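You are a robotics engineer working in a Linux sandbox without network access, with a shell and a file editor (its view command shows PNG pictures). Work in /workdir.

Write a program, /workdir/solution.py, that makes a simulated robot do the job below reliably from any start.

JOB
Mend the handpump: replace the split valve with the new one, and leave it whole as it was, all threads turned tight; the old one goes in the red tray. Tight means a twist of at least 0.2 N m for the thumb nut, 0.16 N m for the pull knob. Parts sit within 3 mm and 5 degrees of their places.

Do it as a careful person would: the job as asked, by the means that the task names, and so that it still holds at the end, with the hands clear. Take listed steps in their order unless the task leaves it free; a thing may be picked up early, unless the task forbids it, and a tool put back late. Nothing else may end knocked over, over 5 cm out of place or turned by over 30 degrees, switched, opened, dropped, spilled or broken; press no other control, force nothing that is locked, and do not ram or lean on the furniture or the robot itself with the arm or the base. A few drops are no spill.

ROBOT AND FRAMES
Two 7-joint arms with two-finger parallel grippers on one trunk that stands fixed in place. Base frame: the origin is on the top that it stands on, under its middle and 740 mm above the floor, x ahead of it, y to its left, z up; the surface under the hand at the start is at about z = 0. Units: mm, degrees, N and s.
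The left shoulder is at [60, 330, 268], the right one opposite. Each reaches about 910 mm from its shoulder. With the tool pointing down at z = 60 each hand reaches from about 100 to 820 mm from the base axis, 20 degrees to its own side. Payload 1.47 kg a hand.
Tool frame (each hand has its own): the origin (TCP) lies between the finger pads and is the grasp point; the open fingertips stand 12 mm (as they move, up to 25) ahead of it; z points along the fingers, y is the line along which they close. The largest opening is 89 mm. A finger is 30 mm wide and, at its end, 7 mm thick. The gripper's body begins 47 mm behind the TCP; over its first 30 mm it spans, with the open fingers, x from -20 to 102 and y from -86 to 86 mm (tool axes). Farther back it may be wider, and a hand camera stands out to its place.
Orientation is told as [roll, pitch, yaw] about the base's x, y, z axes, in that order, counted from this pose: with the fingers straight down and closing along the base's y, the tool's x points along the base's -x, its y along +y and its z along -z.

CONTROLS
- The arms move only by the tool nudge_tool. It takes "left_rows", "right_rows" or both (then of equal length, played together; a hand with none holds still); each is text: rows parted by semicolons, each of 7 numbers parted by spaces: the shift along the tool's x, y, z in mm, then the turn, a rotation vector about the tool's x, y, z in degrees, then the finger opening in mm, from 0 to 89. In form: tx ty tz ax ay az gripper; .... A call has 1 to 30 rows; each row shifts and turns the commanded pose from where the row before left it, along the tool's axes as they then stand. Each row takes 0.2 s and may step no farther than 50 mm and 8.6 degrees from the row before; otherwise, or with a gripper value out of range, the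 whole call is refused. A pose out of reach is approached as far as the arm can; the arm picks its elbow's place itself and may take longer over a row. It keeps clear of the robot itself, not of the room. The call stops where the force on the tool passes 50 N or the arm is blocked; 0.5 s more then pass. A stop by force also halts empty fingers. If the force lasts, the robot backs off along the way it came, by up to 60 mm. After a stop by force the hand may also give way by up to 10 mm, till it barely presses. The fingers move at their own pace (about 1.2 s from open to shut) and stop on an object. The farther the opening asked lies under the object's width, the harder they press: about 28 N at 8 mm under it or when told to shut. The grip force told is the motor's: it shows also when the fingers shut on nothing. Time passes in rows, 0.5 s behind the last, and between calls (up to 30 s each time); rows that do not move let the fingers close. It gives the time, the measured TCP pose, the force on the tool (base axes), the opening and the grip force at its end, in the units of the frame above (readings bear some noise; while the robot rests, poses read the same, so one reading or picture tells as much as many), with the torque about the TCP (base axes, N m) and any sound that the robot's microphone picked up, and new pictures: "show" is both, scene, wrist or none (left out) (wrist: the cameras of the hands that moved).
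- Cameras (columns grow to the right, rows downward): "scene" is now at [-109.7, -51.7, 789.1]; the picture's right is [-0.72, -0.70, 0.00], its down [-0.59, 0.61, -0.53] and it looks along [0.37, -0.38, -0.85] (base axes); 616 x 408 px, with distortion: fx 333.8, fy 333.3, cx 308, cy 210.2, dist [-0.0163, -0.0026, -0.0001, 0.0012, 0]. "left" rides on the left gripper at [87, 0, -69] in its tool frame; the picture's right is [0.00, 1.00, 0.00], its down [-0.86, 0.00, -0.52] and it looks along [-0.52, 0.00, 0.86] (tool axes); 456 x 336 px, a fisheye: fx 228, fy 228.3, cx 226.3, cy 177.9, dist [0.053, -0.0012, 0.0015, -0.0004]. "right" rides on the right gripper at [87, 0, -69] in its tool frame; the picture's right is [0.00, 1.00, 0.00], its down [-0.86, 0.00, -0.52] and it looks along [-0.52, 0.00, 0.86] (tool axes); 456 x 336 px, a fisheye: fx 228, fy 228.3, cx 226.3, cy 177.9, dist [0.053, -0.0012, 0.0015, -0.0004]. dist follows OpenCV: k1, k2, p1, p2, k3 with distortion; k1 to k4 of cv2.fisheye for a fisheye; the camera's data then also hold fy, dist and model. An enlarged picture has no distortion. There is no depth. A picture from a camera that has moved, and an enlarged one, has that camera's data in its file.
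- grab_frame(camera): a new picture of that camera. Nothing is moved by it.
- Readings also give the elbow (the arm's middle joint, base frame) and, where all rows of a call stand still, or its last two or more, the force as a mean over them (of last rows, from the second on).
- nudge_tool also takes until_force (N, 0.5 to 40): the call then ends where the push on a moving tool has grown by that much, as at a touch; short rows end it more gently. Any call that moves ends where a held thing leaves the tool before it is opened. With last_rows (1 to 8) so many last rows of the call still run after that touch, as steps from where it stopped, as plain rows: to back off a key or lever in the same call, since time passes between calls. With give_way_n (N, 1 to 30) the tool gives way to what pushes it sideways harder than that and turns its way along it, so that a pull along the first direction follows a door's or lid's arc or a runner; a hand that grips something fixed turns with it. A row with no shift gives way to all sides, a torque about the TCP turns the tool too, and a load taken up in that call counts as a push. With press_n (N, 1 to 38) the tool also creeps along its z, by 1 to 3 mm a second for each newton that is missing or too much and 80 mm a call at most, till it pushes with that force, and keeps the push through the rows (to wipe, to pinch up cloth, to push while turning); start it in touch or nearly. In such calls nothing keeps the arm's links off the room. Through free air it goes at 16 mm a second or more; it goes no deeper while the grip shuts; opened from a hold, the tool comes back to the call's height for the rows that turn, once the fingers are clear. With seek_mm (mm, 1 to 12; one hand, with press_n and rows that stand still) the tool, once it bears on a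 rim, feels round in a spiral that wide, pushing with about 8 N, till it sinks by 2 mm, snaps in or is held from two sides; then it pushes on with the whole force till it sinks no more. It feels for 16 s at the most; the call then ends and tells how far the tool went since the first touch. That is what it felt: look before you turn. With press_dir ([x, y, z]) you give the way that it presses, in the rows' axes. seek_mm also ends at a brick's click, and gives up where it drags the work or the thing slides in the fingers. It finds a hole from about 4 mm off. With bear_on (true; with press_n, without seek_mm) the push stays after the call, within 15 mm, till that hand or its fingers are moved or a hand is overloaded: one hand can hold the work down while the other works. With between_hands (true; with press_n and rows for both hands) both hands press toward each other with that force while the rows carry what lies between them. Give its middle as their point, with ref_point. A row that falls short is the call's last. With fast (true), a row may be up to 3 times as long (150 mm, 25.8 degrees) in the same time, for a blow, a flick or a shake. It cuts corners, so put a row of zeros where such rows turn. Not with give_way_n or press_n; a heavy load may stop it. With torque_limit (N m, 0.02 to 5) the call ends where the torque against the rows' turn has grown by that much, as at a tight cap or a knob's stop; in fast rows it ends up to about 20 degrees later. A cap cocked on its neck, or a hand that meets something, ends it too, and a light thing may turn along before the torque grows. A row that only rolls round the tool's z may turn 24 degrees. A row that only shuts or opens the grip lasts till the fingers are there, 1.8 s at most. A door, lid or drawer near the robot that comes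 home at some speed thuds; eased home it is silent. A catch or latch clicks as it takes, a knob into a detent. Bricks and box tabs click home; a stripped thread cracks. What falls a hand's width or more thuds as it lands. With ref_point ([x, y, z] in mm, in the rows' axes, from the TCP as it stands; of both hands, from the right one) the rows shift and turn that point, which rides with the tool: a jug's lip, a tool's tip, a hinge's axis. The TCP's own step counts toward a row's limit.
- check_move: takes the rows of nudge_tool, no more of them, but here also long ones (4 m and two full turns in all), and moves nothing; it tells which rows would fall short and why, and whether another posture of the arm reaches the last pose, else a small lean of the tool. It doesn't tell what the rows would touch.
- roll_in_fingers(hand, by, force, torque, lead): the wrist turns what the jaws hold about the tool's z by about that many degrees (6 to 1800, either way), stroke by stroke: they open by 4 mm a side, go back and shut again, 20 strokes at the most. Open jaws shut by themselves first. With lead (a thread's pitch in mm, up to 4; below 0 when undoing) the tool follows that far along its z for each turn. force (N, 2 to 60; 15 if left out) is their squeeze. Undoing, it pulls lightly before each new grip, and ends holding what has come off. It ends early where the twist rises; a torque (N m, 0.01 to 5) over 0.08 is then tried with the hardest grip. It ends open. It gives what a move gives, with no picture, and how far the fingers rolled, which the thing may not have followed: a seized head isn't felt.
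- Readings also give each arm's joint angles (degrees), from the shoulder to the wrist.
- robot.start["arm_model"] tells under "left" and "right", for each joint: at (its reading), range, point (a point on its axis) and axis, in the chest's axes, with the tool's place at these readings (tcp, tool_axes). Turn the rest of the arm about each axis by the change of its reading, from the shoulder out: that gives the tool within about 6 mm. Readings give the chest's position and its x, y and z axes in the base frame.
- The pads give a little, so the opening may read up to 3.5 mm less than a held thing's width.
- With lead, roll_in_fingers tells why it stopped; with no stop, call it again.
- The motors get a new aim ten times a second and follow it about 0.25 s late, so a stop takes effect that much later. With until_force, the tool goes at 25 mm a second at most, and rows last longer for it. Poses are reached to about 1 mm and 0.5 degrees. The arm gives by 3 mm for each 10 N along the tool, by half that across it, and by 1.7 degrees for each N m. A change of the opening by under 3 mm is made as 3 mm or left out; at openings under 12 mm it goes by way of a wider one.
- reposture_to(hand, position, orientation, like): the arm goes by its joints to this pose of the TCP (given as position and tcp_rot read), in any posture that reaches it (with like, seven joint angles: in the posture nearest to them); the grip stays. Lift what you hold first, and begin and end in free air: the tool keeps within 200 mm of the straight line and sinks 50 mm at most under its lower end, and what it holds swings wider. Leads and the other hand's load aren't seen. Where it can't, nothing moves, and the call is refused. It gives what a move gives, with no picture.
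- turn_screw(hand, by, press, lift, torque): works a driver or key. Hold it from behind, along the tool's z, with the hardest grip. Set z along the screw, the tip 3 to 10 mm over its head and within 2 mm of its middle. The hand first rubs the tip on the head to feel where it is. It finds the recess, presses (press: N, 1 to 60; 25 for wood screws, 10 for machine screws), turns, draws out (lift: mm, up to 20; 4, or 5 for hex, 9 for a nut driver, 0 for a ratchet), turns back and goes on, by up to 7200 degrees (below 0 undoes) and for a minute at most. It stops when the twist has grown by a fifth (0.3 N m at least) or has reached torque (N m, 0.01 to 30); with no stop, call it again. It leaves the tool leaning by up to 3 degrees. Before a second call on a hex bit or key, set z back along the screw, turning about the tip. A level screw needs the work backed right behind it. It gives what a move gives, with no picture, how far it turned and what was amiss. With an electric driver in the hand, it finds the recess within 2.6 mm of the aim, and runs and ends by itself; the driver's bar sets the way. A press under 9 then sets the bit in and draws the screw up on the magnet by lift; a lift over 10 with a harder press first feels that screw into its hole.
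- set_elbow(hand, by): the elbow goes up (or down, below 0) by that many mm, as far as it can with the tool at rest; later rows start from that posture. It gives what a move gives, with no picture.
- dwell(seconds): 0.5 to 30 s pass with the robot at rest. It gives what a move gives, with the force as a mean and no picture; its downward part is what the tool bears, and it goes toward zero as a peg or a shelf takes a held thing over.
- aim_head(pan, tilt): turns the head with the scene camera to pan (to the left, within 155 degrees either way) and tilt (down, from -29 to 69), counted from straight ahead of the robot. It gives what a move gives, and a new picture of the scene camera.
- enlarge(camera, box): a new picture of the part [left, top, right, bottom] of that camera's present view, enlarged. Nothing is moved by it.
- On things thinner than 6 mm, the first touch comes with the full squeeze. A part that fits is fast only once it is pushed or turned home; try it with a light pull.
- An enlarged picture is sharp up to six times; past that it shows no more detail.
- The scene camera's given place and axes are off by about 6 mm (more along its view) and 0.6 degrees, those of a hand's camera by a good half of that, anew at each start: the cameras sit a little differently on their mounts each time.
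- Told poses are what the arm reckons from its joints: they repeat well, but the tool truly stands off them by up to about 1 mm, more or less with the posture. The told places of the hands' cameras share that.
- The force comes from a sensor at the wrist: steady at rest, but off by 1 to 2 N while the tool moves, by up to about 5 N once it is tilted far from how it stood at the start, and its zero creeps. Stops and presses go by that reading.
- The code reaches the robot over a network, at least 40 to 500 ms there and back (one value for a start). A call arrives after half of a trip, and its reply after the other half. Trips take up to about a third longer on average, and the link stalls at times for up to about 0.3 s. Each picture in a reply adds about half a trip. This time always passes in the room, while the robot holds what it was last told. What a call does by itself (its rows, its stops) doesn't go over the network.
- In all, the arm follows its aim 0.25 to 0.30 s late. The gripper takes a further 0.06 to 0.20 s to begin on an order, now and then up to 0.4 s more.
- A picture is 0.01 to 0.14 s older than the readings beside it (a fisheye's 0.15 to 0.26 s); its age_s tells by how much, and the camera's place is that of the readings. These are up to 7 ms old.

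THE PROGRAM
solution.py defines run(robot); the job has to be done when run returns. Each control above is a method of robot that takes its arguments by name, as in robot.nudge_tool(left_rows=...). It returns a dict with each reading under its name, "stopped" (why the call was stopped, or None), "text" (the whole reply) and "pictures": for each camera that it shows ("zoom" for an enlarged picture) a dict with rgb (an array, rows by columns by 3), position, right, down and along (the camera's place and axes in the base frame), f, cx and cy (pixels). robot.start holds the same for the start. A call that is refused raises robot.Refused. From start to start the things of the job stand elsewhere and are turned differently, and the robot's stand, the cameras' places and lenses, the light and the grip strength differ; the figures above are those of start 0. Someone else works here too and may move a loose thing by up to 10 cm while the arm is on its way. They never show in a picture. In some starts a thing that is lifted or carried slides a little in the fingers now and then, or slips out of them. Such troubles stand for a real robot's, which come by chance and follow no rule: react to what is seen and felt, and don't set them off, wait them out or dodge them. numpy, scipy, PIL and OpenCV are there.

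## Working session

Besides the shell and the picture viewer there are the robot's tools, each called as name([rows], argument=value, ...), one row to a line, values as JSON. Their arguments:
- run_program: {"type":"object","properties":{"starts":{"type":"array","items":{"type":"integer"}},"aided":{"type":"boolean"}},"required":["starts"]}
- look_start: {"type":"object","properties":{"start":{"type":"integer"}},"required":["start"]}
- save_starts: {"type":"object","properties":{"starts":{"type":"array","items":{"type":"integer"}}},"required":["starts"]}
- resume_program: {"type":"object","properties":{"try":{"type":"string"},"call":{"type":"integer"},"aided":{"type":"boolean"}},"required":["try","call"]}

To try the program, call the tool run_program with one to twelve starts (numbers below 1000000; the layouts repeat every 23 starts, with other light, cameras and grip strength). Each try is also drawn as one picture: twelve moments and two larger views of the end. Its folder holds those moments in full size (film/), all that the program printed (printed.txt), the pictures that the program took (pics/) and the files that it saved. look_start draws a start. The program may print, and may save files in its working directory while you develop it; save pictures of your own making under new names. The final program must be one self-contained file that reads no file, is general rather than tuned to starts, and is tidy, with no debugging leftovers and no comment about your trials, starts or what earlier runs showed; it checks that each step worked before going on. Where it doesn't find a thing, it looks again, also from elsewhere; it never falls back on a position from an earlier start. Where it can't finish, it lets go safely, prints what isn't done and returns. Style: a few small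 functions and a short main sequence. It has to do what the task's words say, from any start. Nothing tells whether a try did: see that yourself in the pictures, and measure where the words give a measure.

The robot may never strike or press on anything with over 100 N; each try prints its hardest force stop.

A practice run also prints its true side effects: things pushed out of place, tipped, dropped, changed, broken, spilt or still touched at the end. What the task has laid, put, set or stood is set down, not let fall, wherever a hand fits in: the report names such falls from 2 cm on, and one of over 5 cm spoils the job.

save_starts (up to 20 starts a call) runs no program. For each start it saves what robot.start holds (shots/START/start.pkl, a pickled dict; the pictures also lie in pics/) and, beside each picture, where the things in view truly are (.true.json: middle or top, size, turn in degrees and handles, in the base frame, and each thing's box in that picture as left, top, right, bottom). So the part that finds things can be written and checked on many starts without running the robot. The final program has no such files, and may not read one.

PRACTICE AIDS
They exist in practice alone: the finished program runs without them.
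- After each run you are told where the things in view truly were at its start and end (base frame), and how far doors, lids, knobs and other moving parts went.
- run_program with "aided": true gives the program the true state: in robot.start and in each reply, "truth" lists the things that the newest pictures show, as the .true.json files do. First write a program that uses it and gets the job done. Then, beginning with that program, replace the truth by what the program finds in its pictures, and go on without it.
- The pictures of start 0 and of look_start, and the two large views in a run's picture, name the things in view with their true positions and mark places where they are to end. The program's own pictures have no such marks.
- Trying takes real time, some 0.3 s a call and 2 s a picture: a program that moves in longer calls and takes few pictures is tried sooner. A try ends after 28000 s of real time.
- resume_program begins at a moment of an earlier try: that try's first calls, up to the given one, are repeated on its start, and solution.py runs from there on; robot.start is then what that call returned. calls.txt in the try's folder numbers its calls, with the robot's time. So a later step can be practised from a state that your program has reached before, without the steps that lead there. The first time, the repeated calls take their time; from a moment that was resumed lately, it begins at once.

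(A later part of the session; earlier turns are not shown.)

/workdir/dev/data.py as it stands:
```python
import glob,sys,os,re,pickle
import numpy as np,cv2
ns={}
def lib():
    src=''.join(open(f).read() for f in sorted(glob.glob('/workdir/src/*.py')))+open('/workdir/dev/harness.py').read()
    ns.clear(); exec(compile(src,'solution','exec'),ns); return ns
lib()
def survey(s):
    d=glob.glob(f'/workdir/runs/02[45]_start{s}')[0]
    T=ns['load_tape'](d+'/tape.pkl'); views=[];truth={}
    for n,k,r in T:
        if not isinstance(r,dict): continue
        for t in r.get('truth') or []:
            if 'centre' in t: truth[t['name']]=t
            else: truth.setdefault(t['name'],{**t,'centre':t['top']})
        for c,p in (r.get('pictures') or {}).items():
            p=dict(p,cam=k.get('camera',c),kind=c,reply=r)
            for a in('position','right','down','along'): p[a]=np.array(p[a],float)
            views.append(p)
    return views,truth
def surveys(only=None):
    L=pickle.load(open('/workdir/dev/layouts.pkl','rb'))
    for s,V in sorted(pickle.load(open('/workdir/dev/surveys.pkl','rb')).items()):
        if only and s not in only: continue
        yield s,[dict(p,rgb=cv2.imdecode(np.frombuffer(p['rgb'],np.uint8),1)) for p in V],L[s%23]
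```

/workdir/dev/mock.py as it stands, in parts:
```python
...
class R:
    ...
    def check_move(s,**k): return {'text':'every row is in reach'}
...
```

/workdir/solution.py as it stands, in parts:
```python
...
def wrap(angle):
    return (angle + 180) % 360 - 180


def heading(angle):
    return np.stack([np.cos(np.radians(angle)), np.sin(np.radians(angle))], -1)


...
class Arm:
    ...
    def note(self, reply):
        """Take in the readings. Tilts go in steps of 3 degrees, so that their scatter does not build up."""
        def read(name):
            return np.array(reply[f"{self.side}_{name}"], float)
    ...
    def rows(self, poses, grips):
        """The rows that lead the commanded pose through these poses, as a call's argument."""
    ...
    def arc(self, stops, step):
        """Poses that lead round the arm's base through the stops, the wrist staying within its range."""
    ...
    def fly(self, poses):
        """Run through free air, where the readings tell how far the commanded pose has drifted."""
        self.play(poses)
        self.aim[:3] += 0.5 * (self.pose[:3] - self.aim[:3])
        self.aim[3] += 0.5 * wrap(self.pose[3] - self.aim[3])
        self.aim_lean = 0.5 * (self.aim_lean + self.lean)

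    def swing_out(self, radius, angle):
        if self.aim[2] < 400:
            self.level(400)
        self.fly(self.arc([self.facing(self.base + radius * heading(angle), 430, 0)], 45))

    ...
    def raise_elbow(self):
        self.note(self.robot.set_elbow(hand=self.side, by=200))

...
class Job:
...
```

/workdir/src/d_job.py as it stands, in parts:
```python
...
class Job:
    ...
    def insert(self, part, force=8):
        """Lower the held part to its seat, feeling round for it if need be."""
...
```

```bash
cd /workdir; cat lg.sh; cat dev/log.py; cat dev/harness.py; cat dev/x2.py; cat mk2.sh; ls runs | tail -30
```

```text
#!/bin/bash
# usage: lg.sh RUNFOLDER [pattern to drop]
grep -v "${2:-stroke\|travel}" runs/$1/log.txt | grep -v "> stops so far: [0-9]*\(, the hardest at [0-9]* N\)\?$" | cut -c1-210
# ---- development logging
REPLAY=None
_run=run
TAPE=None
def _truth(name):
    key={'first':'thumb nut','secon':'thumb nut','head':'pull knob','barre':'pump barrel','split':'split valve','new v':'new valve'}[name[:5]]
    return [t for t in getattr(TAPE,'last_truth',[]) if t['name']==key]
def _p(*a):
    print('%6.1f #%d'%(TAPE.t,len(TAPE.log)-1),*[np.round(x,2 if np.abs(x).max()<2 else 1) if isinstance(x,(np.ndarray,float)) else x for x in a],file=LOG,flush=True)
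def _hook(cls,name,after):
    f=getattr(cls,name)
    def g(self,*a,**k):
        try: r=f(self,*a,**k)
        except Trouble as e:
            _p('!!',name,e); raise
        after(self,r,*a,**k); return r
    setattr(cls,name,g)
_fr=find_rings
LAST={}
def find_rings(view,guess,rings,reach,cell,taken=()):
    r=_fr(view,guess,rings,reach,cell,taken); LAST['r']=r
    if reach>8 and reach!=18 and len(rings)!=4: _p('   rings',len(rings),reach,r[0],r[0]-guess[:2],round(float(r[1]),2))
    return r
def _loc(s,r,part,*a):
    if not r: return _p('not seen',part.name,a[0])
    ts=[t for t in _truth(part.name) if 'centre' in t]
    if ts:
        t=min(ts,key=lambda t:apart(t['centre'],part.place)); _p('locate',part.name,part.place,'err',part.place[:2]-t['centre'][:2],'yaw',round(wrap(part.yaw)),t['yaw'],'tilt',t['tilt'])
    else: _p('locate',part.name,part.place)
_hook(Job,'sights',_loc)
_hook(Job,'measure_pump',lambda s,r:_p('pump',s.arm.side,s.pump.place,float(s.pump.yaw),'mount',s.arm.mount,[(p.grips,p.tilt) for p in(*s.nuts,s.head,s.barrel,s.new_valve)]))
_hook(Job,'measure_pump',lambda s,r:s.robot.aim_head(pan=float(bearing(s.pump.place[:2]+(110,0))),tilt=62))
_hook(Job,'trust_feel',lambda s,r:_p('felt',s.pump.place,float(s.pump.yaw),s.arm.bias))
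_hook(Job,'rest',lambda s,r,a:_p('rest',a.side,a.pose))
_hook(Job,'locate',lambda s,r,t,*a:_p('patch',t.name,t.place,t.yaw,[(x['centre'],x['yaw'],x.get('tilt')) for x in getattr(TAPE,'last_truth',[]) if x['name']==('red tray' if t is s.tray else 'pump barrel' if 'barrel' in t.name else 'thumb nut') and 'centre' in x]))
_hook(Job,'stand_up',lambda s,r,p:_p('stood up',p))
_hook(Job,'fetch',lambda s,r,p,q:_p('fetched',p.name,q))
_hook(Job,'recover',lambda s,r,p:_p('recovered',p.name,p.place))
_hook(Bench,'find_brass',lambda s,r,*a:_p('brass at',r))
_hook(Arm,'tuck_elbow',lambda s,r:_p(' tuck',np.round(s.joints)))
_hook(Job,'pick_up',lambda s,r,p:_p('took',p.name,s.arm.pose,'w',s.arm.width,'shift',float(s.held_shift),'F',s.arm.force))
_lg=Job.let_go
def _let(s,z):
    _p('let go',s.held.name,s.arm.pose,'dz',float(s.arm.pose[2]-z-s.held.hold),'w',s.arm.width,'F',s.arm.force,'phi',round(s.arm.wrist_angle(s.arm.pose)),'J',np.round(s.arm.joints[1:4])); _lg(s,z)
Job.let_go=_let
_hook(Job,'stroke',lambda s,r,n,sense,*a,**k:_p('  stroke',sense,float(n.place[2]),'yaw',round(wrap(s.arm.pose[3]-s.pump.yaw-n.grips[0])),'F',s.arm.force,'T',float(s.arm.twist),'w',s.arm.width,'STOP' if r else ''))
_hook(Job,'gauge',lambda s,r,n:_p(' gauge',n.name,round(float(n.place[2]-NUT_HOME),2),float(n.home)))
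_hook(Job,'thread_head',lambda s,r,n:_p(' thread_head',r,s.arm.pose[:2]-n.seat[:2]))
_hook(Job,'wind',lambda s,r,*a:_p(' wind',a,r,float(s.arm.twist),float(s.arm.pose[3])))
_hook(Job,'travel',lambda s,r,g,*a:_p(' travel',g,'J',np.round(s.arm.joints)))
_hook(Arm,'feel',lambda s,r,g,f,*a:_p('  feel',float(g[2]),f,r,float(s.pose[2]),'F',s.force) if r or f<6 else 0)
_hook(Arm,'bears',lambda s,r:_p('  bears',float(r)))
_hook(Arm,'seek',lambda s,r:_p(' SEEK',s.pose))
_note=Arm.note
def _n(s,r):
    x=[l for l in r.get('text','').split('\n') if l and not l.startswith(('t:','left_','right_','chest','head pan','left joints','right joints','stops so far','hardest press')) and 'the torque grew' not in l and 'the force on the tool changed' not in l and not l.endswith('can: row 1')]
    if x and TAPE and len(TAPE.log)>1: _p('   >',' / '.join(x)[:260])
    return _note(s,r)
Arm.note=_n
def run(robot):
    global TAPE,LOG
    LOG=open('log.txt','w'); TAPE=Tape(robot,REPLAY); T=time.time()
    _run(TAPE); print('sim',round(TAPE.t),'real',round(time.time()-T),'calls',len(TAPE.log))


# ==== development harness ====
import pickle, time, os
class Tape:
    """records every call; can replay the first N calls of an earlier tape"""
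    def __init__(s, robot, replay=None):
        s._r=robot; s.log=[]; s.old=[]; s.last_truth=[]; s.t=0
        s.Refused=getattr(robot,'Refused',Exception)
        if replay:
            path,n=replay
            s.old=load_tape(path); s.old=s.old if n is None else s.old[:n+1]
            s.start=s.old[0][2]
        else: s.start=dict(robot.start)
        s.f=open('tape.pkl','wb') if robot is not None else None
        s._keep('start',{},s.start)
    def _keep(s,name,k,r):
        s.log.append(name)
        if isinstance(r,dict):
            s.t=r.get('t',s.t)
            if r.get('truth') is not None: s.last_truth=r['truth']
        if s.f:
            if isinstance(r,dict) and r.get('pictures'):
                r=dict(r); r['pictures']={c:{**p,'rgb':cv2.imencode('.png',p['rgb'])[1].tobytes()} for c,p in r['pictures'].items()}
            pickle.dump((name,k,r),s.f); s.f.flush()
    def __getattr__(s,name):
        def call(**k):
            i=len(s.log)
            if i<len(s.old):
                n,k0,r=s.old[i]
                if n!=name: raise SystemError(f'replay differs at call {i}: {n} vs {name}')
            else:
                if s._r is None: raise EOFError('tape ended')
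                try: r=getattr(s._r,name)(**k)
                except s._r.Refused as e: r='refused:'+str(e)
            s._keep(name,k,r)
            if isinstance(r,str): raise s.Refused(r)
            return r
        return call
def load_tape(path):
    out=[]
    with open(path,'rb') as f:
        while True:
            try: n,k,r=pickle.load(f)
            except EOFError: return out
            if isinstance(r,dict) and r.get('pictures'):
                for p in r['pictures'].values(): p['rgb']=cv2.imdecode(np.frombuffer(p['rgb'],np.uint8),1)
            out.append((n,k,r))
def restore(robot,folder,side,pump,mount,places):
    """a Job as it was in an earlier try"""
    job=Job(robot); T=load_tape('/workdir/runs/'+folder+'/tape.pkl')
    job.views=[tinted(list(r['pictures'].values())[0]) for n,k,r in T[:40] if n in('grab_frame','aim_head')][:10]
    job.look_round=lambda:0; job.rest=lambda a:0; job.finds=lambda p:1
    def mp():
        job.mount=np.array(mount); job.set_seats(np.array(pump))
        for part in (*job.nuts,job.head,job.barrel,job.old_valve,job.new_valve): job.check_grips(part)
        for part in (*job.nuts,job.head,job.barrel,job.old_valve):
            part.place=part.seat.copy(); part.yaw=pump[2]; part.untouched=True; job.bench.things.append(part)
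    job.measure_pump=mp; job.survey(); del job.finds
    for part,p in zip((*job.nuts,job.head),places): part.place=np.r_[p,0.]; part.untouched=False
    job.kept_free.place=job.head.place
    return job
def drop(job,h,v=0):
    arm=job.arm; pose=job.berth(job.barrel); job.travel(pose+(0,0,h,0))
    d=np.r_[v*heading(pose[3]),0,0]
    arm.play([arm.aim+d*k for k in (1,2,3,3)],[41.5,62,62,62]); arm.jaws(41.5)
    r=TAPE.aim_head(pan=-25,tilt=60); _p('DROPPED',[(t['centre'],t['tilt'],t['yaw']) for t in _truth('barrel') if 'centre' in t])
def _run(robot):
    job=restore(robot,'028_start23','right',[176.7,-205.1,-45.],[2.7,.6,-.2,-.1,.2,.1],[(528.9,-320.4),(564.6,-151.9),(446,-209)])
    b=job.barrel
    print(job.manage('take',job.take,b))
    for h,v in ((40,8),(60,12),(40,15)):
        drop(job,h,v)
        print(job.manage('take again',job.shift,b,lambda p:0))
    print(job.manage('insert',job.shift,b,job.insert))
#!/bin/bash
# usage: mk2.sh extra.py  -> solution.py = src/*.py + harness + extra
cat src/*.py dev/harness.py "$@" > solution.py
038_start64
038_start65
038_start66
038_start67
038_start68
039_start57
039_start71
039_start72
039_start75
039_start81
039_start82
039_start84
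039_start87
039_start88
039_start89
039_start90
039_start91
040_start17
041_start14
041_start17
041_start21
041_start23
041_start25
041_start26
041_start43
041_start5
041_start71
041_start81
041_start88
041_start91
```

```bash
cd /workdir; ./lg.sh 041_start23 "stroke" | grep -n -A25 "took split" | head -60; echo; ./lg.sh 041_start23 "stroke" | grep "pump\|let go" | head -20
```

```text
  80.0 #58 pump right [ 176.5 -206.     0. ] 314.6 mount [ 2.5  0.4 -0.1 -0.   0.1  0.1] [([180], 0), ([0], 0), ([-90], 0), ([-33, -147, 33, 147], 0), ([-33, -147], -9)]
 318.5 #149 let go first thumb nut [ 527.8 -320.5   31.6  180.     0. ] dz 0.6 w 24.5 F [-0.1  0.6  0.7] phi -1 J [ 19.   0. 129.]
 543.9 #233 let go second thumb nut [ 564.2 -139.9   32.3 -150.     0. ] dz 1.3 w 25.2 F [0.7 0.5 0.8] phi 9 J [ 29.  -2. 112.]
 610.0 #258 let go head [ 444.6 -212.2  167.6 -135.     0. ] dz 2.6 w 39.5 F [ 0.5  0.6 -7.9] phi 28 J [ -8.  -9. 136.]
 666.5 #281 let go barrel [ 312.1 -296.1   76.   179.8    0. ] dz 0.0 w 52.0 F [ 0.2  0.5 -2.2] phi -8 J [-33. -40. 169.]
```

```bash
cd /workdir; ./lg.sh 041_start17 "zzzz" | grep -v stroke | head -70
```

```text
  42.5 #25 rest left [ 60.2 689.7 429.  -90.    0. ]
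  60.2 #30  travel [  61.8 -177.2  270.   169.3    0. ] J [ 46. -78.  20. 155.  20. 102.  65.]
  64.3 #35  travel [  61.8 -177.2  270.   269.3    0. ] J [ 83. -70.   3. 156.   3.  94.  -6.]
  68.5 #40  travel [  61.8 -177.2  270.   369.3    0. ] J [120. -75. -16. 156. -15.  98. -76.]
  68.5 #56 !! measure_pump the arm cannot reach the second thumb nut
  68.5 #56 !! measure_pump the arm cannot reach the second thumb nut
 117.8 #83 rest left [ 60.1 689.5 429.5 -90.1   0. ]
 134.6 #88  travel [  62.2 -174.8  270.   169.2    0. ] J [ 43. -78.  22. 155.  22. 102.  63.]
 138.7 #93  travel [  62.2 -174.8  270.   269.2    0. ] J [ 80. -70.   5. 156.   4.  94.  -7.]
 142.9 #98  travel [  62.2 -174.8  270.   369.2    0. ] J [116. -73. -14. 156. -13.  96. -79.]
 142.9 #119 pump right [  63.7 -176.7    0. ] 44.9 mount [-2.1 -0.5 -1.2 -0.  -0.  -0.1] [([180], 0), ([-152], 0), ([-90, 90], 0), ([-147], -9), ([-147], -9)]
 157.6 #124  travel [ 177.8 -222.1  155.   182.5    0. ] J [ 40. -74.   2. 176.   2.  78.  38.]
 157.6 #126    rings 3 12 [ 179.6 -223.5] [ 1.77 -1.4 ] 0.81
 157.6 #126 locate new valve [ 179.6 -223.5    0. ] err [-0.43  0.52] yaw -153 -152.0 tilt 0
 170.6 #134  travel [ 100.6 -140.   203.5  224.9    0. ] J [ 63. -63.  12. 165.  11.  78.  21.]
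 180.0 #141   feel 183.5 3 True 187.8 F [ 0.2 -0.6  0.4]
 184.2 #144  gauge first thumb nut 0.0 187.8
 322.6 #201   feel 192.4 5 False 192.6 F [ 0.3 -0.3 -0.9]
 324.4 #202 took first thumb nut [ 100.6 -139.7  208.   -95.     0. ] w 25.3 shift -0.15 F [ 0.1  0.1 -1.1]
 337.7 #206  travel [288.  52.  46. 240.   0.] J [ 64.  14.  -4. 134.   2.  32.  -2.]
 343.6 #209   feel 19.0 4 True 31.8 F [ 0.3 -0.9 -0.1]
 343.6 #209 let go first thumb nut [ 286.7   52.4   31.8 -119.8    0. ] dz 0.8 w 25.3 F [ 0.3 -0.9 -0.1] phi 1 J [ 16.  -4. 134.]
 362.4 #218  travel [  26.8 -213.4  203.5 -107.1    0. ] J [ 92. -87.   8. 170.   9.  96.  21.]
 372.0 #225   feel 183.5 3 True 187.8 F [ 0.2 -0.3  0.6]
 376.2 #228  gauge second thumb nut 0.0 187.7
 380.1 #230    > right hand out of reach, approached as far as the arm can: row 2 (row 2: the arm would meet the robot's body; short by 0.0 mm and 4.0 degrees)
 380.1 #230 !! pick_up the arm was stopped: out of reach
 388.4 #236  travel [  26.9 -213.4  255.5 -107.1    0. ] J [ 98. -80.   4. 161.   4. 100.  26.]
 388.4 #238    rings 2 12 [  27.5 -209.5] [0.6 3.9] 0.75
 388.4 #238 locate second thumb nut [  27.5 -209.5  154.5] err [0.5 4.5] yaw 45 58.0 tilt 0
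 400.5 #246   feel 183.5 3 True 187.9 F [ 0.  -0.4  0.3]
 404.7 #249  gauge second thumb nut 0.2 187.7
 408.6 #251    > right hand out of reach, approached as far as the arm can: row 2 (row 2: the arm would meet the robot's body; short by 0.0 mm and 4.0 degrees)
 408.6 #251 !! pick_up the arm was stopped: out of reach
 417.3 #257  travel [  26.9 -213.4  255.5 -107.1    0. ] J [ 95. -81.   5. 161.   5. 100.  24.]
 417.3 #259    rings 2 12 [  27.8 -209.5] [0.9 3.9] 0.75
 417.3 #259 locate second thumb nut [  27.8 -209.5  154.5] err [0.8 4.5] yaw 45 59.0 tilt 0
 426.9 #264   feel 183.5 3 True 188.0 F [ 0.3 -0.9  0.5]
 431.2 #267  gauge second thumb nut 0.3 187.7
 435.2 #269    > right hand out of reach, approached as far as the arm can: row 2 (row 2: the arm would meet the robot's body; short by 0.0 mm and 4.0 degrees)
 435.2 #269 !! pick_up the arm was stopped: out of reach
 443.6 #275  travel [  27.  -213.4  255.5 -107.1    0. ] J [ 95. -81.   5. 160.   5. 100.  24.]
 443.6 #277    rings 2 12 [  27.6 -209.3] [0.7 4.1] 0.75
 443.6 #277 locate second thumb nut [  27.6 -209.3  154.5] err [0.6 4.7] yaw 45 60.0 tilt 0
 453.1 #282   feel 183.5 3 True 188.0 F [ 0.3 -0.5  0.5]
 457.3 #285  gauge second thumb nut 0.3 187.7
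 461.5 #287    > right hand out of reach, approached as far as the arm can: row 2 (row 2: the arm would meet the robot's body; short by 0.0 mm and 6.0 degrees)
 461.5 #287 !! pick_up the arm was stopped: out of reach
 469.2 #293  travel [  27.  -213.4  255.5 -107.1    0. ] J [100. -80.   3. 161.   3. 100.  28.]
 469.2 #295    rings 2 12 [  27.8 -209.6] [0.8 3.8] 0.76
 469.2 #295 locate second thumb nut [  27.8 -209.6  154.5] err [0.8 4.4] yaw 45 81.0 tilt 0
 481.2 #303   feel 183.5 3 True 187.9 F [ 0.7 -0.5  0.2]
 485.4 #306  gauge second thumb nut 0.2 187.7
 489.4 #308    > right hand out of reach, approached as far as the arm can: row 2 (row 2: the arm would meet the robot's body; short by 0.0 mm and 4.0 degrees)
 489.4 #308 !! pick_up the arm was stopped: out of reach
 497.9 #314  travel [  27.  -213.4  255.5 -107.1    0. ] J [ 97. -80.   4. 161.   4. 100.  26.]
 497.9 #316    rings 2 12 [  27.9 -209.6] [0.9 3.9] 0.76
 497.9 #316 locate second thumb nut [  27.9 -209.6  154.5] err [0.9 4.4] yaw 45 103.0 tilt 0
 507.7 #321   feel 183.5 3 True 188.1 F [ 0.1 -0.7  0.1]
 511.9 #324  gauge second thumb nut 0.4 187.7
 515.8 #326    > right hand out of reach, approached as far as the arm can: row 2 (row 2: the arm would meet the robot's body; short by 0.0 mm and 6.0 degrees)
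 515.8 #326 !! pick_up the arm was stopped: out of reach
 523.3 #332  travel [  27.  -213.4  255.5 -107.1    0. ] J [100. -80.   2. 161.   2. 100.  28.]
 523.3 #334    rings 2 12 [  27.8 -209.4] [0.8 4.1] 0.76
 523.3 #334 locate second thumb nut [  27.8 -209.4  154.5] err [0.8 4.6] yaw 45 123.0 tilt 0
 533.0 #339   feel 183.5 3 True 188.2 F [-0.1 -0.6  0.6]
 537.2 #342  gauge second thumb nut 0.5 187.7
 541.2 #344    > right hand out of reach, approached as far as the arm can: row 2 (row 2: the arm would meet the robot's body; short by 0.0 mm and 6.0 degrees)
 541.2 #344 !! pick_up the arm was stopped: out of reach
 549.3 #350  travel [  27.  -213.4  255.5 -107.1    0. ] J [ 99. -80.   3. 161.   3. 100.  28.]
```

```bash
cd /workdir; ./lg.sh 041_start23 "stroke" | grep -n -A25 "let go barrel" | head -40; echo; ./lg.sh 041_start17 "zzzz" | grep -v stroke | tail -32 | cut -c1-200
```

```text
40: 666.5 #281 let go barrel [ 312.1 -296.1   76.   179.8    0. ] dz 0.0 w 52.0 F [ 0.2  0.5 -2.2] phi -8 J [-33. -40. 169.]
41- 683.6 #289  tuck [ 81. -62. -15. 151. -17.  98. -28.]
42- 693.2 #291   feel 90.8 6 True 97.1 F [0.5 0.2 0.4]
43- 693.2 #291 !! travel something is in the hand's way
44- 693.2 #291 !! pick_up something is in the hand's way
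45- 701.3 #296  tuck [ 79. -63. -16. 160. -19.  90. -28.]
46- 705.9 #297  travel [ 176.9 -205.   130.8  -78.    -9. ] J [ 76. -61. -22. 174. -26.  75. -27.]
47- 705.9 #299    rings 3 12 [ 177.1 -205.5] [ 0.19 -0.49] 0.73
48- 705.9 #299 locate split valve [ 177.1 -205.5   24. ] err [ 0.1  -0.49] yaw -45 -45.0 tilt 0
49- 711.2 #302  tuck [ 79. -64. -16. 160. -19.  91. -28.]
50- 720.2 #305   feel 90.8 6 True 96.0 F [ 2.  -4.4  1.4]
51- 720.2 #305 !! travel something is in the hand's way
52- 720.2 #305 !! pick_up something is in the hand's way
53- 727.9 #310  tuck [ 79. -63. -16. 160. -19.  90. -28.]
54- 732.4 #311  travel [ 176.9 -205.   130.8  -78.    -9. ] J [ 76. -60. -22. 173. -25.  75. -28.]
55- 732.4 #313    rings 3 12 [ 177.2 -205.5] [ 0.29 -0.47] 0.73
56- 732.4 #313 locate split valve [ 177.2 -205.5   24. ] err [ 0.2  -0.47] yaw -45 -45.0 tilt 0
57- 737.7 #316  tuck [ 80. -63. -17. 160. -19.  91. -28.]
58- 746.5 #319   feel 90.8 6 True 97.6 F [0.6 0.1 0. ]
59- 746.5 #319 !! travel something is in the hand's way
60- 746.5 #319 !! pick_up something is in the hand's way
61- 754.9 #324  tuck [ 78. -63. -15. 160. -19.  90. -29.]
62- 759.4 #325  travel [ 176.9 -205.   130.8  -78.    -9. ] J [ 75. -61. -22. 174. -25.  75. -28.]
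63- 759.4 #327    rings 3 12 [ 177.  -205.5] [ 0.05 -0.46] 0.73
64- 759.4 #327 locate split valve [ 177.  -205.5   24. ] err [-0.04 -0.46] yaw -45 -45.0 tilt 0
65- 764.8 #330  tuck [ 78. -64. -16. 160. -19.  91. -29.]

 515.8 #326    > right hand out of reach, approached as far as the arm can: row 2 (row 2: the arm would meet the robot's body; short by 0.0 mm and 6.0 degrees)
 515.8 #326 !! pick_up the arm was stopped: out of reach
 523.3 #332  travel [  27.  -213.4  255.5 -107.1    0. ] J [100. -80.   2. 161.   2. 100.  28.]
 523.3 #334    rings 2 12 [  27.8 -209.4] [0.8 4.1] 0.76
 523.3 #334 locate second thumb nut [  27.8 -209.4  154.5] err [0.8 4.6] yaw 45 123.0 tilt 0
 533.0 #339   feel 183.5 3 True 188.2 F [-0.1 -0.6  0.6]
 537.2 #342  gauge second thumb nut 0.5 187.7
 541.2 #344    > right hand out of reach, approached as far as the arm can: row 2 (row 2: the arm would meet the robot's body; short by 0.0 mm and 6.0 degrees)
 541.2 #344 !! pick_up the arm was stopped: out of reach
 549.3 #350  travel [  27.  -213.4  255.5 -107.1    0. ] J [ 99. -80.   3. 161.   3. 100.  28.]
 549.3 #352    rings 2 12 [  27.7 -209.6] [0.8 3.9] 0.77
 549.3 #352 locate second thumb nut [  27.7 -209.6  154.5] err [0.7 4.4] yaw 45 149.0 tilt 0
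 558.8 #357   feel 183.5 3 True 188.2 F [ 0.4 -0.7  0.1]
 563.0 #360  gauge second thumb nut 0.5 187.7
 567.0 #362    > right hand out of reach, approached as far as the arm can: row 2 (row 2: the arm would meet the robot's body; short by 0.0 mm and 4.0 degrees)
 567.0 #362 !! pick_up the arm was stopped: out of reach
 574.6 #366    > right hand out of reach, approached as far as the arm can: row 7 (row 7: the arm would meet the robot's body; short by 22.0 mm and 2.0 degrees)
 579.0 #369    > right hand out of reach, approached as far as the arm can: row 2 (row 2: the arm would meet the robot's body; short by 13.0 mm and 1.0 degrees)
 583.4 #372    > right hand out of reach, approached as far as the arm can: row 2 (row 2: the arm would meet the robot's body; short by 29.0 mm and 1.0 degrees)
 588.7 #375    > right hand out of reach, approached as far as the arm can: row 2 (row 2: the arm would meet the robot's body; short by 16.0 mm and 0.0 degrees)
 592.4 #377    > right hand out of reach, approached as far as the arm can: row 7 (row 7: the arm would meet the robot's body; short by 3.0 mm and 0.0 degrees)
 594.6 #379    > right hand out of reach, approached as far as the arm can: row 1 (row 1: the arm would meet the robot's body; short by 3.0 mm and 0.0 degrees)
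 596.9 #381    > right hand out of reach, approached as far as the arm can: row 1 (row 1: the arm would meet the robot's body; short by 3.0 mm and 0.0 degrees)
 598.7 #383    > right hand out of reach, approached as far as the arm can: row 1 (row 1: the arm would meet the robot's body; short by 3.0 mm and 0.0 degrees)
 600.5 #385    > right hand out of reach, approached as far as the arm can: row 1 (row 1: the arm would meet the robot's body; short by 3.0 mm and 0.0 degrees)
 602.3 #387    > right hand out of reach, approached as far as the arm can: row 1 (row 1: the arm would meet the robot's body; short by 3.0 mm and 0.0 degrees)
 604.2 #389    > right hand out of reach, approached as far as the arm can: row 1 (row 1: the arm would meet the robot's body; short by 3.0 mm and 0.0 degrees)
 606.0 #391    > right hand out of reach, approached as far as the arm can: row 1 (row 1: the arm would meet the robot's body; short by 3.0 mm and 0.0 degrees)
 607.8 #393    > right hand out of reach, approached as far as the arm can: row 1 (row 1: the arm would meet the robot's body; short by 3.0 mm and 0.0 degrees)
 609.6 #395    > right hand out of reach, approached as far as the arm can: row 1 (row 1: the arm would meet the robot's body; short by 3.0 mm and 0.0 degrees)
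 611.4 #397    > right hand out of reach, approached as far as the arm can: row 1 (row 1: the arm would meet the robot's body; short by 3.0 mm and 0.0 degrees)
 613.2 #399    > right hand out of reach, approached as far as the arm can: row 1 (row 1: the arm would meet the robot's body; short by 3.0 mm and 0.0 degrees)
```

```bash
cd /workdir; ls runs/041_start17 runs/041_start17/film | head -40; cat dev/tp.py; cat dev/x4.py
```

```text
runs/041_start17:
calls.txt
film
film.png
log.txt
pics
printed.txt
solution.py
tape.pkl

runs/041_start17/film:
00_0s.png
01_31s.png
02_49s.png
03_93s.png
04_109s.png
05_146s.png
06_189s.png
07_270s.png
08_338s.png
09_468s.png
10_548s.png
11_613s.png
import sys,glob; sys.path.insert(0,'/workdir/dev')
from data import *
d=glob.glob('/workdir/runs/'+sys.argv[1])[0]; a,b=int(sys.argv[2]),int(sys.argv[3]); side=sys.argv[4] if len(sys.argv)>4 else 'right'
for i,(n,k,r) in enumerate(ns['load_tape'](d+'/tape.pkl')):
    if a<=i<=b:
        if isinstance(r,dict) and side+'_position' in r:
            rows=k.get(side+'_rows','')
            print(i,n[:5],len(rows.split(';')),{x:y for x,y in k.items() if 'rows' not in x},r['t'],r[side+'_position'],r[side+'_tcp_rot'],'F',r[side+'_contact_force'],'T',r[side+'_ft_torque'][2],'w',r[side+'_width'],(r['stopped'] or '')[:70])
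        else: print(i,n,str(r.get('text') if isinstance(r,dict) else r)[:200].replace('\n',' '))
def _run(robot):
    job=Job(robot); L,R=job.arms
    R.swing_out(420,-15); L.swing_out(420,-20); L.swing_out(360,90); L.raise_elbow()
    R.swing_out(330,60); R.raise_elbow(); print(np.round(R.joints))
    seen=set()
    def ask(arm,pose):
        way=arm.arc([at_height(pose,360)],35)
        t=robot.check_move(**arm.rows([*way[:-1:len(way)//25+1],way[-1],pose],[33]*40))['text']
        if 'every row' in t: return 'ok'
        if len(seen)<3 and t[-60:] not in seen: seen.add(t[-60:]); print(t[:400])
        return ('P' if 'another posture' in t else '-')+('o' if 'other arm' in t else 'b' if 'body' in t else 'j')+t.split('short by ')[1].split('.')[0]
    for R.pitch in (0,-5,-10,-15,-20,-30):
        print('pitch',R.pitch)
        for tag,p,yaws in (('axis',(64,-177,59),(258,192)),('barrel',(64,-177,104),(258,192)),('near',(27,-214,178),(185,205,225,245,265,285,305,325,345)),('far',(101,-140,178),(185,225,265)),('knob',(64,-177,208),(315,135)),('top',(64,-177,350),(315,135))):
            print(' ',tag,*[f'{y}:{ask(R,np.r_[p,y].astype(float))}' for y in yaws])
    R.pitch=0
    for t in robot.start['truth']: print(t['name'],t.get('centre',t.get('top')),t.get('yaw'))
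```

View /workdir/runs/041_start17/film/10_548s.png

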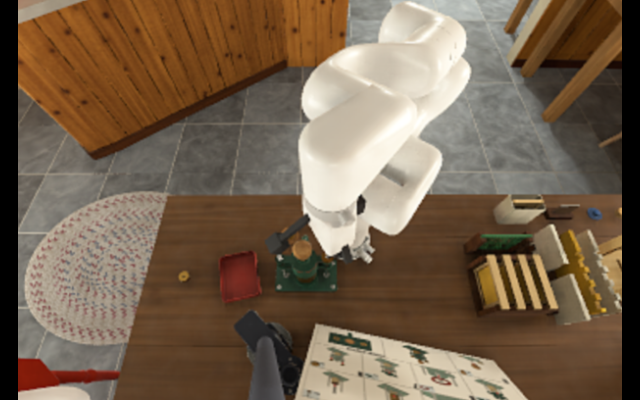

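```bash
cd /workdir; python3 dev/tp.py 041_start17 362 372 | cut -c1-220; python3 - <<'E' 2>&1 | head -40
import sys; sys.path.insert(0,'dev')
from data import *
T=ns['load_tape']('runs/041_start17/tape.pkl')
for i in (218,230,350,362,364,366,369,372,375,377):
    r=T[i][2]; print(i,r.get('right_joint angles'),r.get('right_elbow'))
m=T[0][2]['arm_model']['right']
for k,v in m.items(): print(k,v)
E
```

```text
362 nudge 2 {} 567.0 [26.8, -213.2, 178.6] [0.3, -0.2, -97.4] F [-0.7, 0.0, -5.2] T 0.02 w 25.3 
363 nudge 2 {} 568.4 [26.8, -213.0, 180.4] [-0.1, 0.1, -97.5] F [0.1, -0.3, 0.1] T 0.02 w 35.6 
364 nudge 7 {} 570.4 [27.2, -213.3, 229.9] [-0.1, 0.1, -97.5] F [0.5, -0.2, -0.2] T 0.01 w 35.6 
365 nudge 8 {} 572.6 [27.2, -213.8, 401.3] [-0.1, 0.1, -97.5] F [0.1, -0.8, -0.1] T 0.01 w 35.6 
366 nudge 8 {} 574.6 [-28.5, -17.0, 426.1] [-0.1, -0.4, -77.6] F [0.3, -0.9, -0.1] T 0.02 w 35.6 
367 nudge 2 {} 576.0 [-28.3, -17.5, 426.0] [0.1, 0.4, -77.6] F [0.3, -0.5, -0.2] T 0.02 w 45.5 
368 nudge 7 {} 578.0 [-28.3, -18.1, 475.9] [0.1, 0.4, -77.6] F [0.3, -0.5, -0.3] T 0.01 w 45.5 
369 nudge 4 {} 579.0 [-30.4, -9.0, 463.6] [0.1, 0.3, -76.9] F [0.2, -0.7, -0.3] T 0.01 w 45.5 
370 nudge 2 {} 580.4 [-30.3, -9.0, 463.6] [-0.4, 0.0, -76.9] F [0.0, -0.6, -0.2] T 0.01 w 55.7 
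371 nudge 7 {} 582.4 [-30.9, -8.8, 512.7] [-0.4, 0.0, -76.9] F [0.1, -0.6, -0.3] T 0.01 w 55.7 
372 nudge 4 {} 583.4 [-32.3, -4.4, 499.0] [0.3, -0.3, -76.3] F [-0.1, -0.6, -0.2] T 0.01 w 55.7 
218 [92.0, -86.6, 8.5, 170.4, 8.6, 96.2, 20.7] [62.0, -619.8, 336.9]
230 [102.1, -88.5, 2.6, 175.1, 2.7, 93.5, 20.8] [119.1, -615.9, 327.9]
350 [99.3, -80.4, 2.8, 160.7, 3.0, 99.7, 27.5] [103.0, -607.0, 369.2]
362 [101.7, -88.2, 3.3, 175.0, 3.1, 93.5, 19.4] [116.0, -616.1, 330.1]
364 [98.5, -83.4, 3.7, 165.7, 3.8, 97.6, 16.9] [99.1, -611.9, 354.0]
366 [103.7, -25.7, 1.4, 108.7, 0.7, 97.4, 2.6] [78.1, -408.0, 555.0]
369 [102.5, -21.9, 2.3, 99.3, 0.8, 102.4, 1.7] [71.1, -390.0, 559.2]
372 [101.5, -17.2, 3.3, 88.5, 0.7, 108.9, 1.2] [64.1, -366.0, 563.0]
375 [149.9, -17.0, -31.2, 80.2, -9.7, 114.1, 11.6] [111.1, -327.9, 560.9]
377 [174.1, -11.3, -53.0, 62.0, -10.5, 124.4, 11.4] [91.0, -291.0, 561.9]
at [-57.07, -18.8, 18.88, 101.83, 6.02, 96.01, 141.45]
range [[-175.0, 175.0], [-116.0, 118.0], [-175.0, 175.0], [-3.0, 181.0], [-175.0, 175.0], [-95.0, 178.0], [-175.0, 175.0]]
point [[60.0, -330.0, 0.0], [60.0, -330.0, 0.0], [8.7, -250.8, 277.4], [48.5, -281.0, 293.4], [313.9, -481.7, 405.8], [313.9, -481.7, 405.8], [373.3, -529.0, 308.7]]
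axis [[0.0, 0.0, 1.0], [0.8393, 0.5437, 0.0], [-0.1752, 0.2704, 0.9467], [0.6276, 0.7715, -0.1042], [0.7783, -0.6191, 0.1042], [0.6225, 0.7826, 0.0001], [-0.0003, 0.0004, -1.0]]
slides [False, False, False, False, False, False, False]
tcp [373.3, -528.9, 158.9]
tool_axes [[-1.0, -0.0008, 0.0003], [-0.0008, 1.0, 0.0004], [-0.0003, 0.0004, -1.0]]
```

```bash
cd /workdir; cat runs/040_start17/printed.txt | head -70 | cut -c1-420; python3 dev/tp.py 041_start17 226 231 | cut -c1-220
```

```text
[ 20. -29.  27. 107.  13.  99. -14.]
pitch 0
right hand would fall short: row 11 (row 11: joint 2, 4 at its end (1 is at the shoulder); short by 21.0 mm and 0.0 degrees; another posture of the arm reaches the last pose)
  axis 258:Pj21 192:Pb74
  barrel 258:ok 192:Pb21
right hand would fall short: row 13 (row 13: the arm would meet the robot's body; short by 114.0 mm and 0.0 degrees; no clear posture reaches the last pose from here; it does with the tool turned by [-30.0, -3.0, 0.0] degrees about the base axes)
right hand would fall short: row 13 (row 13: the arm would meet the robot's body; short by 112.0 mm and 0.0 degrees; no clear posture reaches the last pose from here)
  near 185:-b114 205:-b112 225:-b75 245:ok 265:ok 285:-b30 305:ok 325:-b34 345:-b67
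  far 185:ok 225:ok 265:ok
  knob 315:ok 135:ok
  top 315:ok 135:ok
pitch -5
  axis 258:ok 192:Pb63
  barrel 258:ok 192:Pb20
  near 185:-b109 205:-b111 225:-b68 245:ok 265:ok 285:ok 305:ok 325:ok 345:-b55
  far 185:ok 225:ok 265:ok
  knob 315:ok 135:ok
  top 315:ok 135:ok
pitch -10
  axis 258:ok 192:ok
  barrel 258:ok 192:ok
  near 185:-b112 205:-b109 225:-b63 245:ok 265:ok 285:ok 305:ok 325:ok 345:Pb54
  far 185:ok 225:ok 265:ok
  knob 315:ok 135:ok
  top 315:ok 135:ok
pitch -15
  axis 258:ok 192:ok
  barrel 258:ok 192:ok
  near 185:-b114 205:-b109 225:ok 245:ok 265:ok 285:ok 305:ok 325:ok 345:Pb41
  far 185:ok 225:ok 265:ok
  knob 315:ok 135:ok
  top 315:ok 135:ok
pitch -20
  axis 258:ok 192:ok
  barrel 258:ok 192:ok
  near 185:-b114 205:-b111 225:ok 245:ok 265:ok 285:ok 305:ok 325:ok 345:Pb33
  far 185:ok 225:ok 265:ok
  knob 315:ok 135:ok
  top 315:ok 135:ok
pitch -30
  axis 258:ok 192:ok
  barrel 258:ok 192:ok
  near 185:-b114 205:-b111 225:Pb26 245:ok 265:ok 285:ok 305:ok 325:ok 345:Pb30
  far 185:ok 225:ok 265:ok
  knob 315:ok 135:-b38
  top 315:ok 135:ok
new valve [180.0, -224.0, 10.0] -152.0
pump barrel [64.0, -177.0, 62.0] 45.0
spout head [79.0, -192.0, 111.0] 45.0
red gasket [64.0, -177.0, 136.0] 45.0
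guide plate [64.0, -177.0, 151.0] 45.0
thumb nut [27.0, -214.0, 155.0] 45.0
thumb nut [100.0, -140.0, 155.0] 45.0
pull knob [64.0, -177.0, 197.0] 45.0
red tray [185.0, -52.0, 4.0] 148.0
red tray [185.0, -52.0, 12.0] 148.0
sim 22 real 37 calls 128
226 nudge 2 {} 373.0 [27.2, -212.7, 187.7] [0.0, -0.1, -107.3] F [0.1, 0.2, 2.4] T 0.02 w 14.3 
227 nudge 2 {} 374.4 [27.3, -213.3, 190.9] [0.0, -0.1, -107.3] F [0.1, 0.0, -0.2] T 0.01 w 33.2 
228 nudge 6 {'until_force': 6} 376.2 [27.3, -213.4, 178.7] [0.0, -0.1, -107.3] F [0.2, -0.4, 0.1] T 0.01 w 33.2 
229 nudge 8 {} 379.1 [27.0, -213.5, 178.6] [0.0, -0.1, -120.0] F [-0.4, -0.2, -0.1] T 0.0 w 24.4 
230 nudge 2 {} 380.1 [27.1, -213.1, 178.8] [0.0, -0.1, -98.5] F [-0.4, 0.1, -2.4] T -0.17 w 23.5 
231 nudge 2 {} 381.5 [26.9, -213.2, 180.4] [0.0, -0.1, -98.2] F [-0.2, -0.1, -0.1] T 0.0 w 32.8 
```

```bash
cd /workdir; python3 - <<'E' 2>&1 | head -30
import sys,glob; sys.path.insert(0,'dev')
from data import *
for run in ('028_start23',):
    T=ns['load_tape'](f'runs/{run}/tape.pkl')
    last=None
    for i,(n,k,r) in enumerate(T):
        if isinstance(r,dict) and 'right_elbow' in r and r['right_position'][2]<200 and abs(r['right_joint angles'][2])>20:
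            s=(np.round(r['right_position']).tolist(),np.round(r['right_joint angles']).tolist(),np.round(r['right_elbow']).tolist())
            if s!=last and abs(r['right_position'][0]-177)<5: print(i,n,*s)
            last=s
E
grep -h " pump right\| pump left" runs/041_*/log.txt | cut -c1-220
```

```text
276 nudge_tool [177.0, -205.0, 104.0] [70.0, -72.0, -32.0, 181.0, -33.0, 70.0, -32.0] [-4.0, -587.0, 403.0]
277 nudge_tool [177.0, -205.0, 104.0] [70.0, -72.0, -32.0, 181.0, -33.0, 70.0, -32.0] [-5.0, -587.0, 403.0]
278 nudge_tool [177.0, -205.0, 119.0] [71.0, -74.0, -30.0, 179.0, -30.0, 74.0, -31.0] [-2.0, -592.0, 395.0]
293 nudge_tool [176.0, -206.0, 88.0] [80.0, -77.0, -49.0, 181.0, -49.0, 77.0, -21.0] [49.0, -611.0, 366.0]
294 nudge_tool [176.0, -206.0, 88.0] [79.0, -77.0, -49.0, 181.0, -49.0, 77.0, -22.0] [48.0, -611.0, 365.0]
295 nudge_tool [176.0, -206.0, 89.0] [79.0, -77.0, -49.0, 181.0, -49.0, 77.0, -22.0] [48.0, -611.0, 365.0]
296 nudge_tool [177.0, -205.0, 89.0] [80.0, -77.0, -49.0, 181.0, -49.0, 76.0, -21.0] [50.0, -610.0, 367.0]
297 nudge_tool [177.0, -205.0, 90.0] [80.0, -77.0, -49.0, 181.0, -49.0, 76.0, -21.0] [50.0, -611.0, 367.0]
298 nudge_tool [177.0, -205.0, 60.0] [90.0, -92.0, -73.0, 181.0, -73.0, 92.0, -11.0] [111.0, -623.0, 272.0]
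299 nudge_tool [177.0, -205.0, 59.0] [90.0, -92.0, -73.0, 181.0, -73.0, 92.0, -11.0] [112.0, -623.0, 272.0]
300 nudge_tool [177.0, -205.0, 75.0] [92.0, -94.0, -67.0, 180.0, -67.0, 94.0, -10.0] [118.0, -622.0, 270.0]
342 nudge_tool [176.0, -205.0, 79.0] [84.0, -82.0, -58.0, 181.0, -58.0, 81.0, 98.0] [77.0, -619.0, 336.0]
343 nudge_tool [176.0, -205.0, 79.0] [84.0, -82.0, -58.0, 181.0, -58.0, 81.0, 98.0] [76.0, -619.0, 337.0]
344 nudge_tool [176.0, -205.0, 59.0] [91.0, -96.0, -75.0, 181.0, -75.0, 96.0, 104.0] [116.0, -622.0, 249.0]
346 nudge_tool [176.0, -205.0, 59.0] [91.0, -96.0, -75.0, 181.0, -75.0, 96.0, 104.0] [115.0, -622.0, 249.0]
347 nudge_tool [176.0, -205.0, 86.0] [95.0, -99.0, -65.0, 179.0, -65.0, 99.0, 106.0] [132.0, -618.0, 245.0]
382 nudge_tool [177.0, -205.0, 104.0] [71.0, -71.0, -34.0, 180.0, -34.0, 71.0, -30.0] [3.0, -589.0, 403.0]
383 nudge_tool [177.0, -205.0, 104.0] [74.0, -74.0, -38.0, 180.0, -38.0, 73.0, -28.0] [14.0, -597.0, 390.0]
384 nudge_tool [177.0, -205.0, 104.0] [74.0, -74.0, -37.0, 180.0, -38.0, 73.0, -28.0] [15.0, -597.0, 391.0]
385 nudge_tool [177.0, -205.0, 139.0] [77.0, -76.0, -32.0, 176.0, -31.0, 80.0, -28.0] [23.0, -603.0, 380.0]
387 nudge_tool [176.0, -205.0, 190.0] [81.0, -77.0, -26.0, 168.0, -25.0, 87.0, -26.0] [38.0, -604.0, 381.0]
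388 nudge_tool [176.0, -205.0, 190.0] [80.0, -77.0, -26.0, 168.0, -25.0, 87.0, -27.0] [37.0, -605.0, 380.0]
  64.9 #60 pump right [ 247.4 -276.     0. ] 314.8 mount [-1.2  0.9  3.3 -0.4 -0.6 -0.3] [([180], 0), ([180], 0), ([-90], 0), ([-33, 147, -147], 0), ([-33, 147, -147], 0)]
 142.9 #119 pump right [  63.7 -176.7    0. ] 44.9 mount [-2.1 -0.5 -1.2 -0.  -0.  -0.1] [([180], 0), ([-152], 0), ([-90, 90], 0), ([-147], -9), ([-147], -9)]
  70.8 #60 pump right [180.8  28.7   0. ] 270.0 mount [ 3.8 -3.1  0.5  0.1  0.1  0.1] [([0], 0), ([0], 0), ([-90, 90], 0), ([-33, 33, -147], 0), ([-33, 33, -147], 0)]
  80.0 #58 pump right [ 176.5 -206.     0. ] 314.6 mount [ 2.5  0.4 -0.1 -0.   0.1  0.1] [([180], 0), ([0], 0), ([-90], 0), ([-33, -147, 33, 147], 0), ([-33, -147], -9)]
  72.3 #60 pump right [179.9  29.4   0. ] 270.3 mount [ 3.   2.4  5.7 -0.2 -0.4 -0.2] [([0], 0), ([0], 0), ([-90, 90], 0), ([-33, 33, -147], 0), ([-33, 33, -147], 0)]
  76.8 #60 pump right [134.1 -36.1   0. ] 45.0 mount [ 0.1  3.9  1.5 -0.3 -0.5 -0.2] [([180], 0), ([180], 0), ([-90, 90], 0), ([-147, 147, -33], 0), ([-147, 147, -33], 0)]
  79.5 #61 pump left [119.7 -29.4   0. ] 90.4 mount [-0.   0.8  5.8 -0.2  0.3  0.2] [([0], 0), ([0], 0), ([90, -90], 0), ([33, -33], 0), ([33, -33], 0)]
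  71.6 #57 pump right [ 176.8 -204.6    0. ] 314.9 mount [-0.8  5.3  7.4 -0.3  0.1  0.1] [([180], 0), ([0], 0), ([-90], 0), ([-33, -147, 33, 147], 0), ([-33, -147], -9)]
  71.3 #61 pump right [179.7  30.    0. ] 270.2 mount [-0.68 -0.18  1.77 -0.31  0.04  0.01] [([0], 0), ([0], 0), ([-90, 90], 0), ([-33, 33, -147], 0), ([-33, 33, -147], 0)]
  74.0 #61 pump right [179.5  29.5   0. ] 269.9 mount [ 1.9  2.5 -4.2 -0.1  0.   0.1] [([0], 0), ([0], 0), ([-90, 90], 0), ([-33, 33, -147], 0), ([-33, 33, -147], 0)]
  71.2 #61 pump right [  64.  -106.1    0. ] 45.0 mount [ 1.4  3.5 -5.1 -0.3  0.   0.1] [([180], 0), ([180], 0), ([-90, 90], 0), ([-147, 147, -33], 0), ([-147, 147, -33], 0)]
  62.5 #60 pump left [118.8 -29.7   0. ] 90.5 mount [ 1.1  1.8  2.8 -0.2 -0.2 -0.1] [([0], 0), ([0], 0), ([90, -90], 0), ([33, -33], 0), ([33, -33], 0)]
```

```bash
cd /workdir; cat > dev/x4.py <<'E'
def _run(robot):
    job=Job(robot); L,R=job.arms
    R.swing_out(420,-15); L.swing_out(420,-20); L.swing_out(360,90); L.raise_elbow()
    R.swing_out(330,60); R.raise_elbow()
    def ask(arm,poses):
        t=robot.check_move(**arm.rows(poses,[33]*40))['text']
        if 'every row' in t: return 'ok'
        return ('P' if 'another posture' in t else '-')+('o' if 'other arm' in t else 'b' if 'body' in t else 'j')+t.split('short by ')[1].split('.')[0]+'r'+t.split('row ')[1].split(' ')[0]
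    for j3 in (0,-30,-45,-60,30,45):
        R.fly(R.arc([np.array([64,-177,280,258,0.])],35))
        like=R.joints+(R.joints[2]-j3)*np.array([0.6,0,-1,0,-1,0,0.6])
        try: R.note(robot.reposture_to(hand='right',position=R.aim[:3].tolist(),like=like.tolist(),orientation=[0,0,float(wrap(R.aim[3]))]))
        except robot.Refused as e: print('refused',e)
        print('j3',j3,np.round(R.joints))
        for yaw in (258,192):
          print('  axis',yaw,*[f'{t}/{s}:'+ask(R,[np.r_[np.array([64,-177])+s*heading(yaw),z,yaw,t] for z in np.linspace(280,55,20)]) for t,s in ((0,0),(-3,0),(-3,4),(-6,7),(-6,0))])
        for t in (0,-3,-6):
          print('  near',t,*[f'{y}:'+ask(R,[np.r_[27,-214,z,y,t] for z in np.linspace(280,177,6)]) for y in range(230,276,5)])
E
./mk2.sh dev/log.py dev/x4.py; python3 -c "import ast;ast.parse(open('solution.py').read())"
```

```text
(no output)
```

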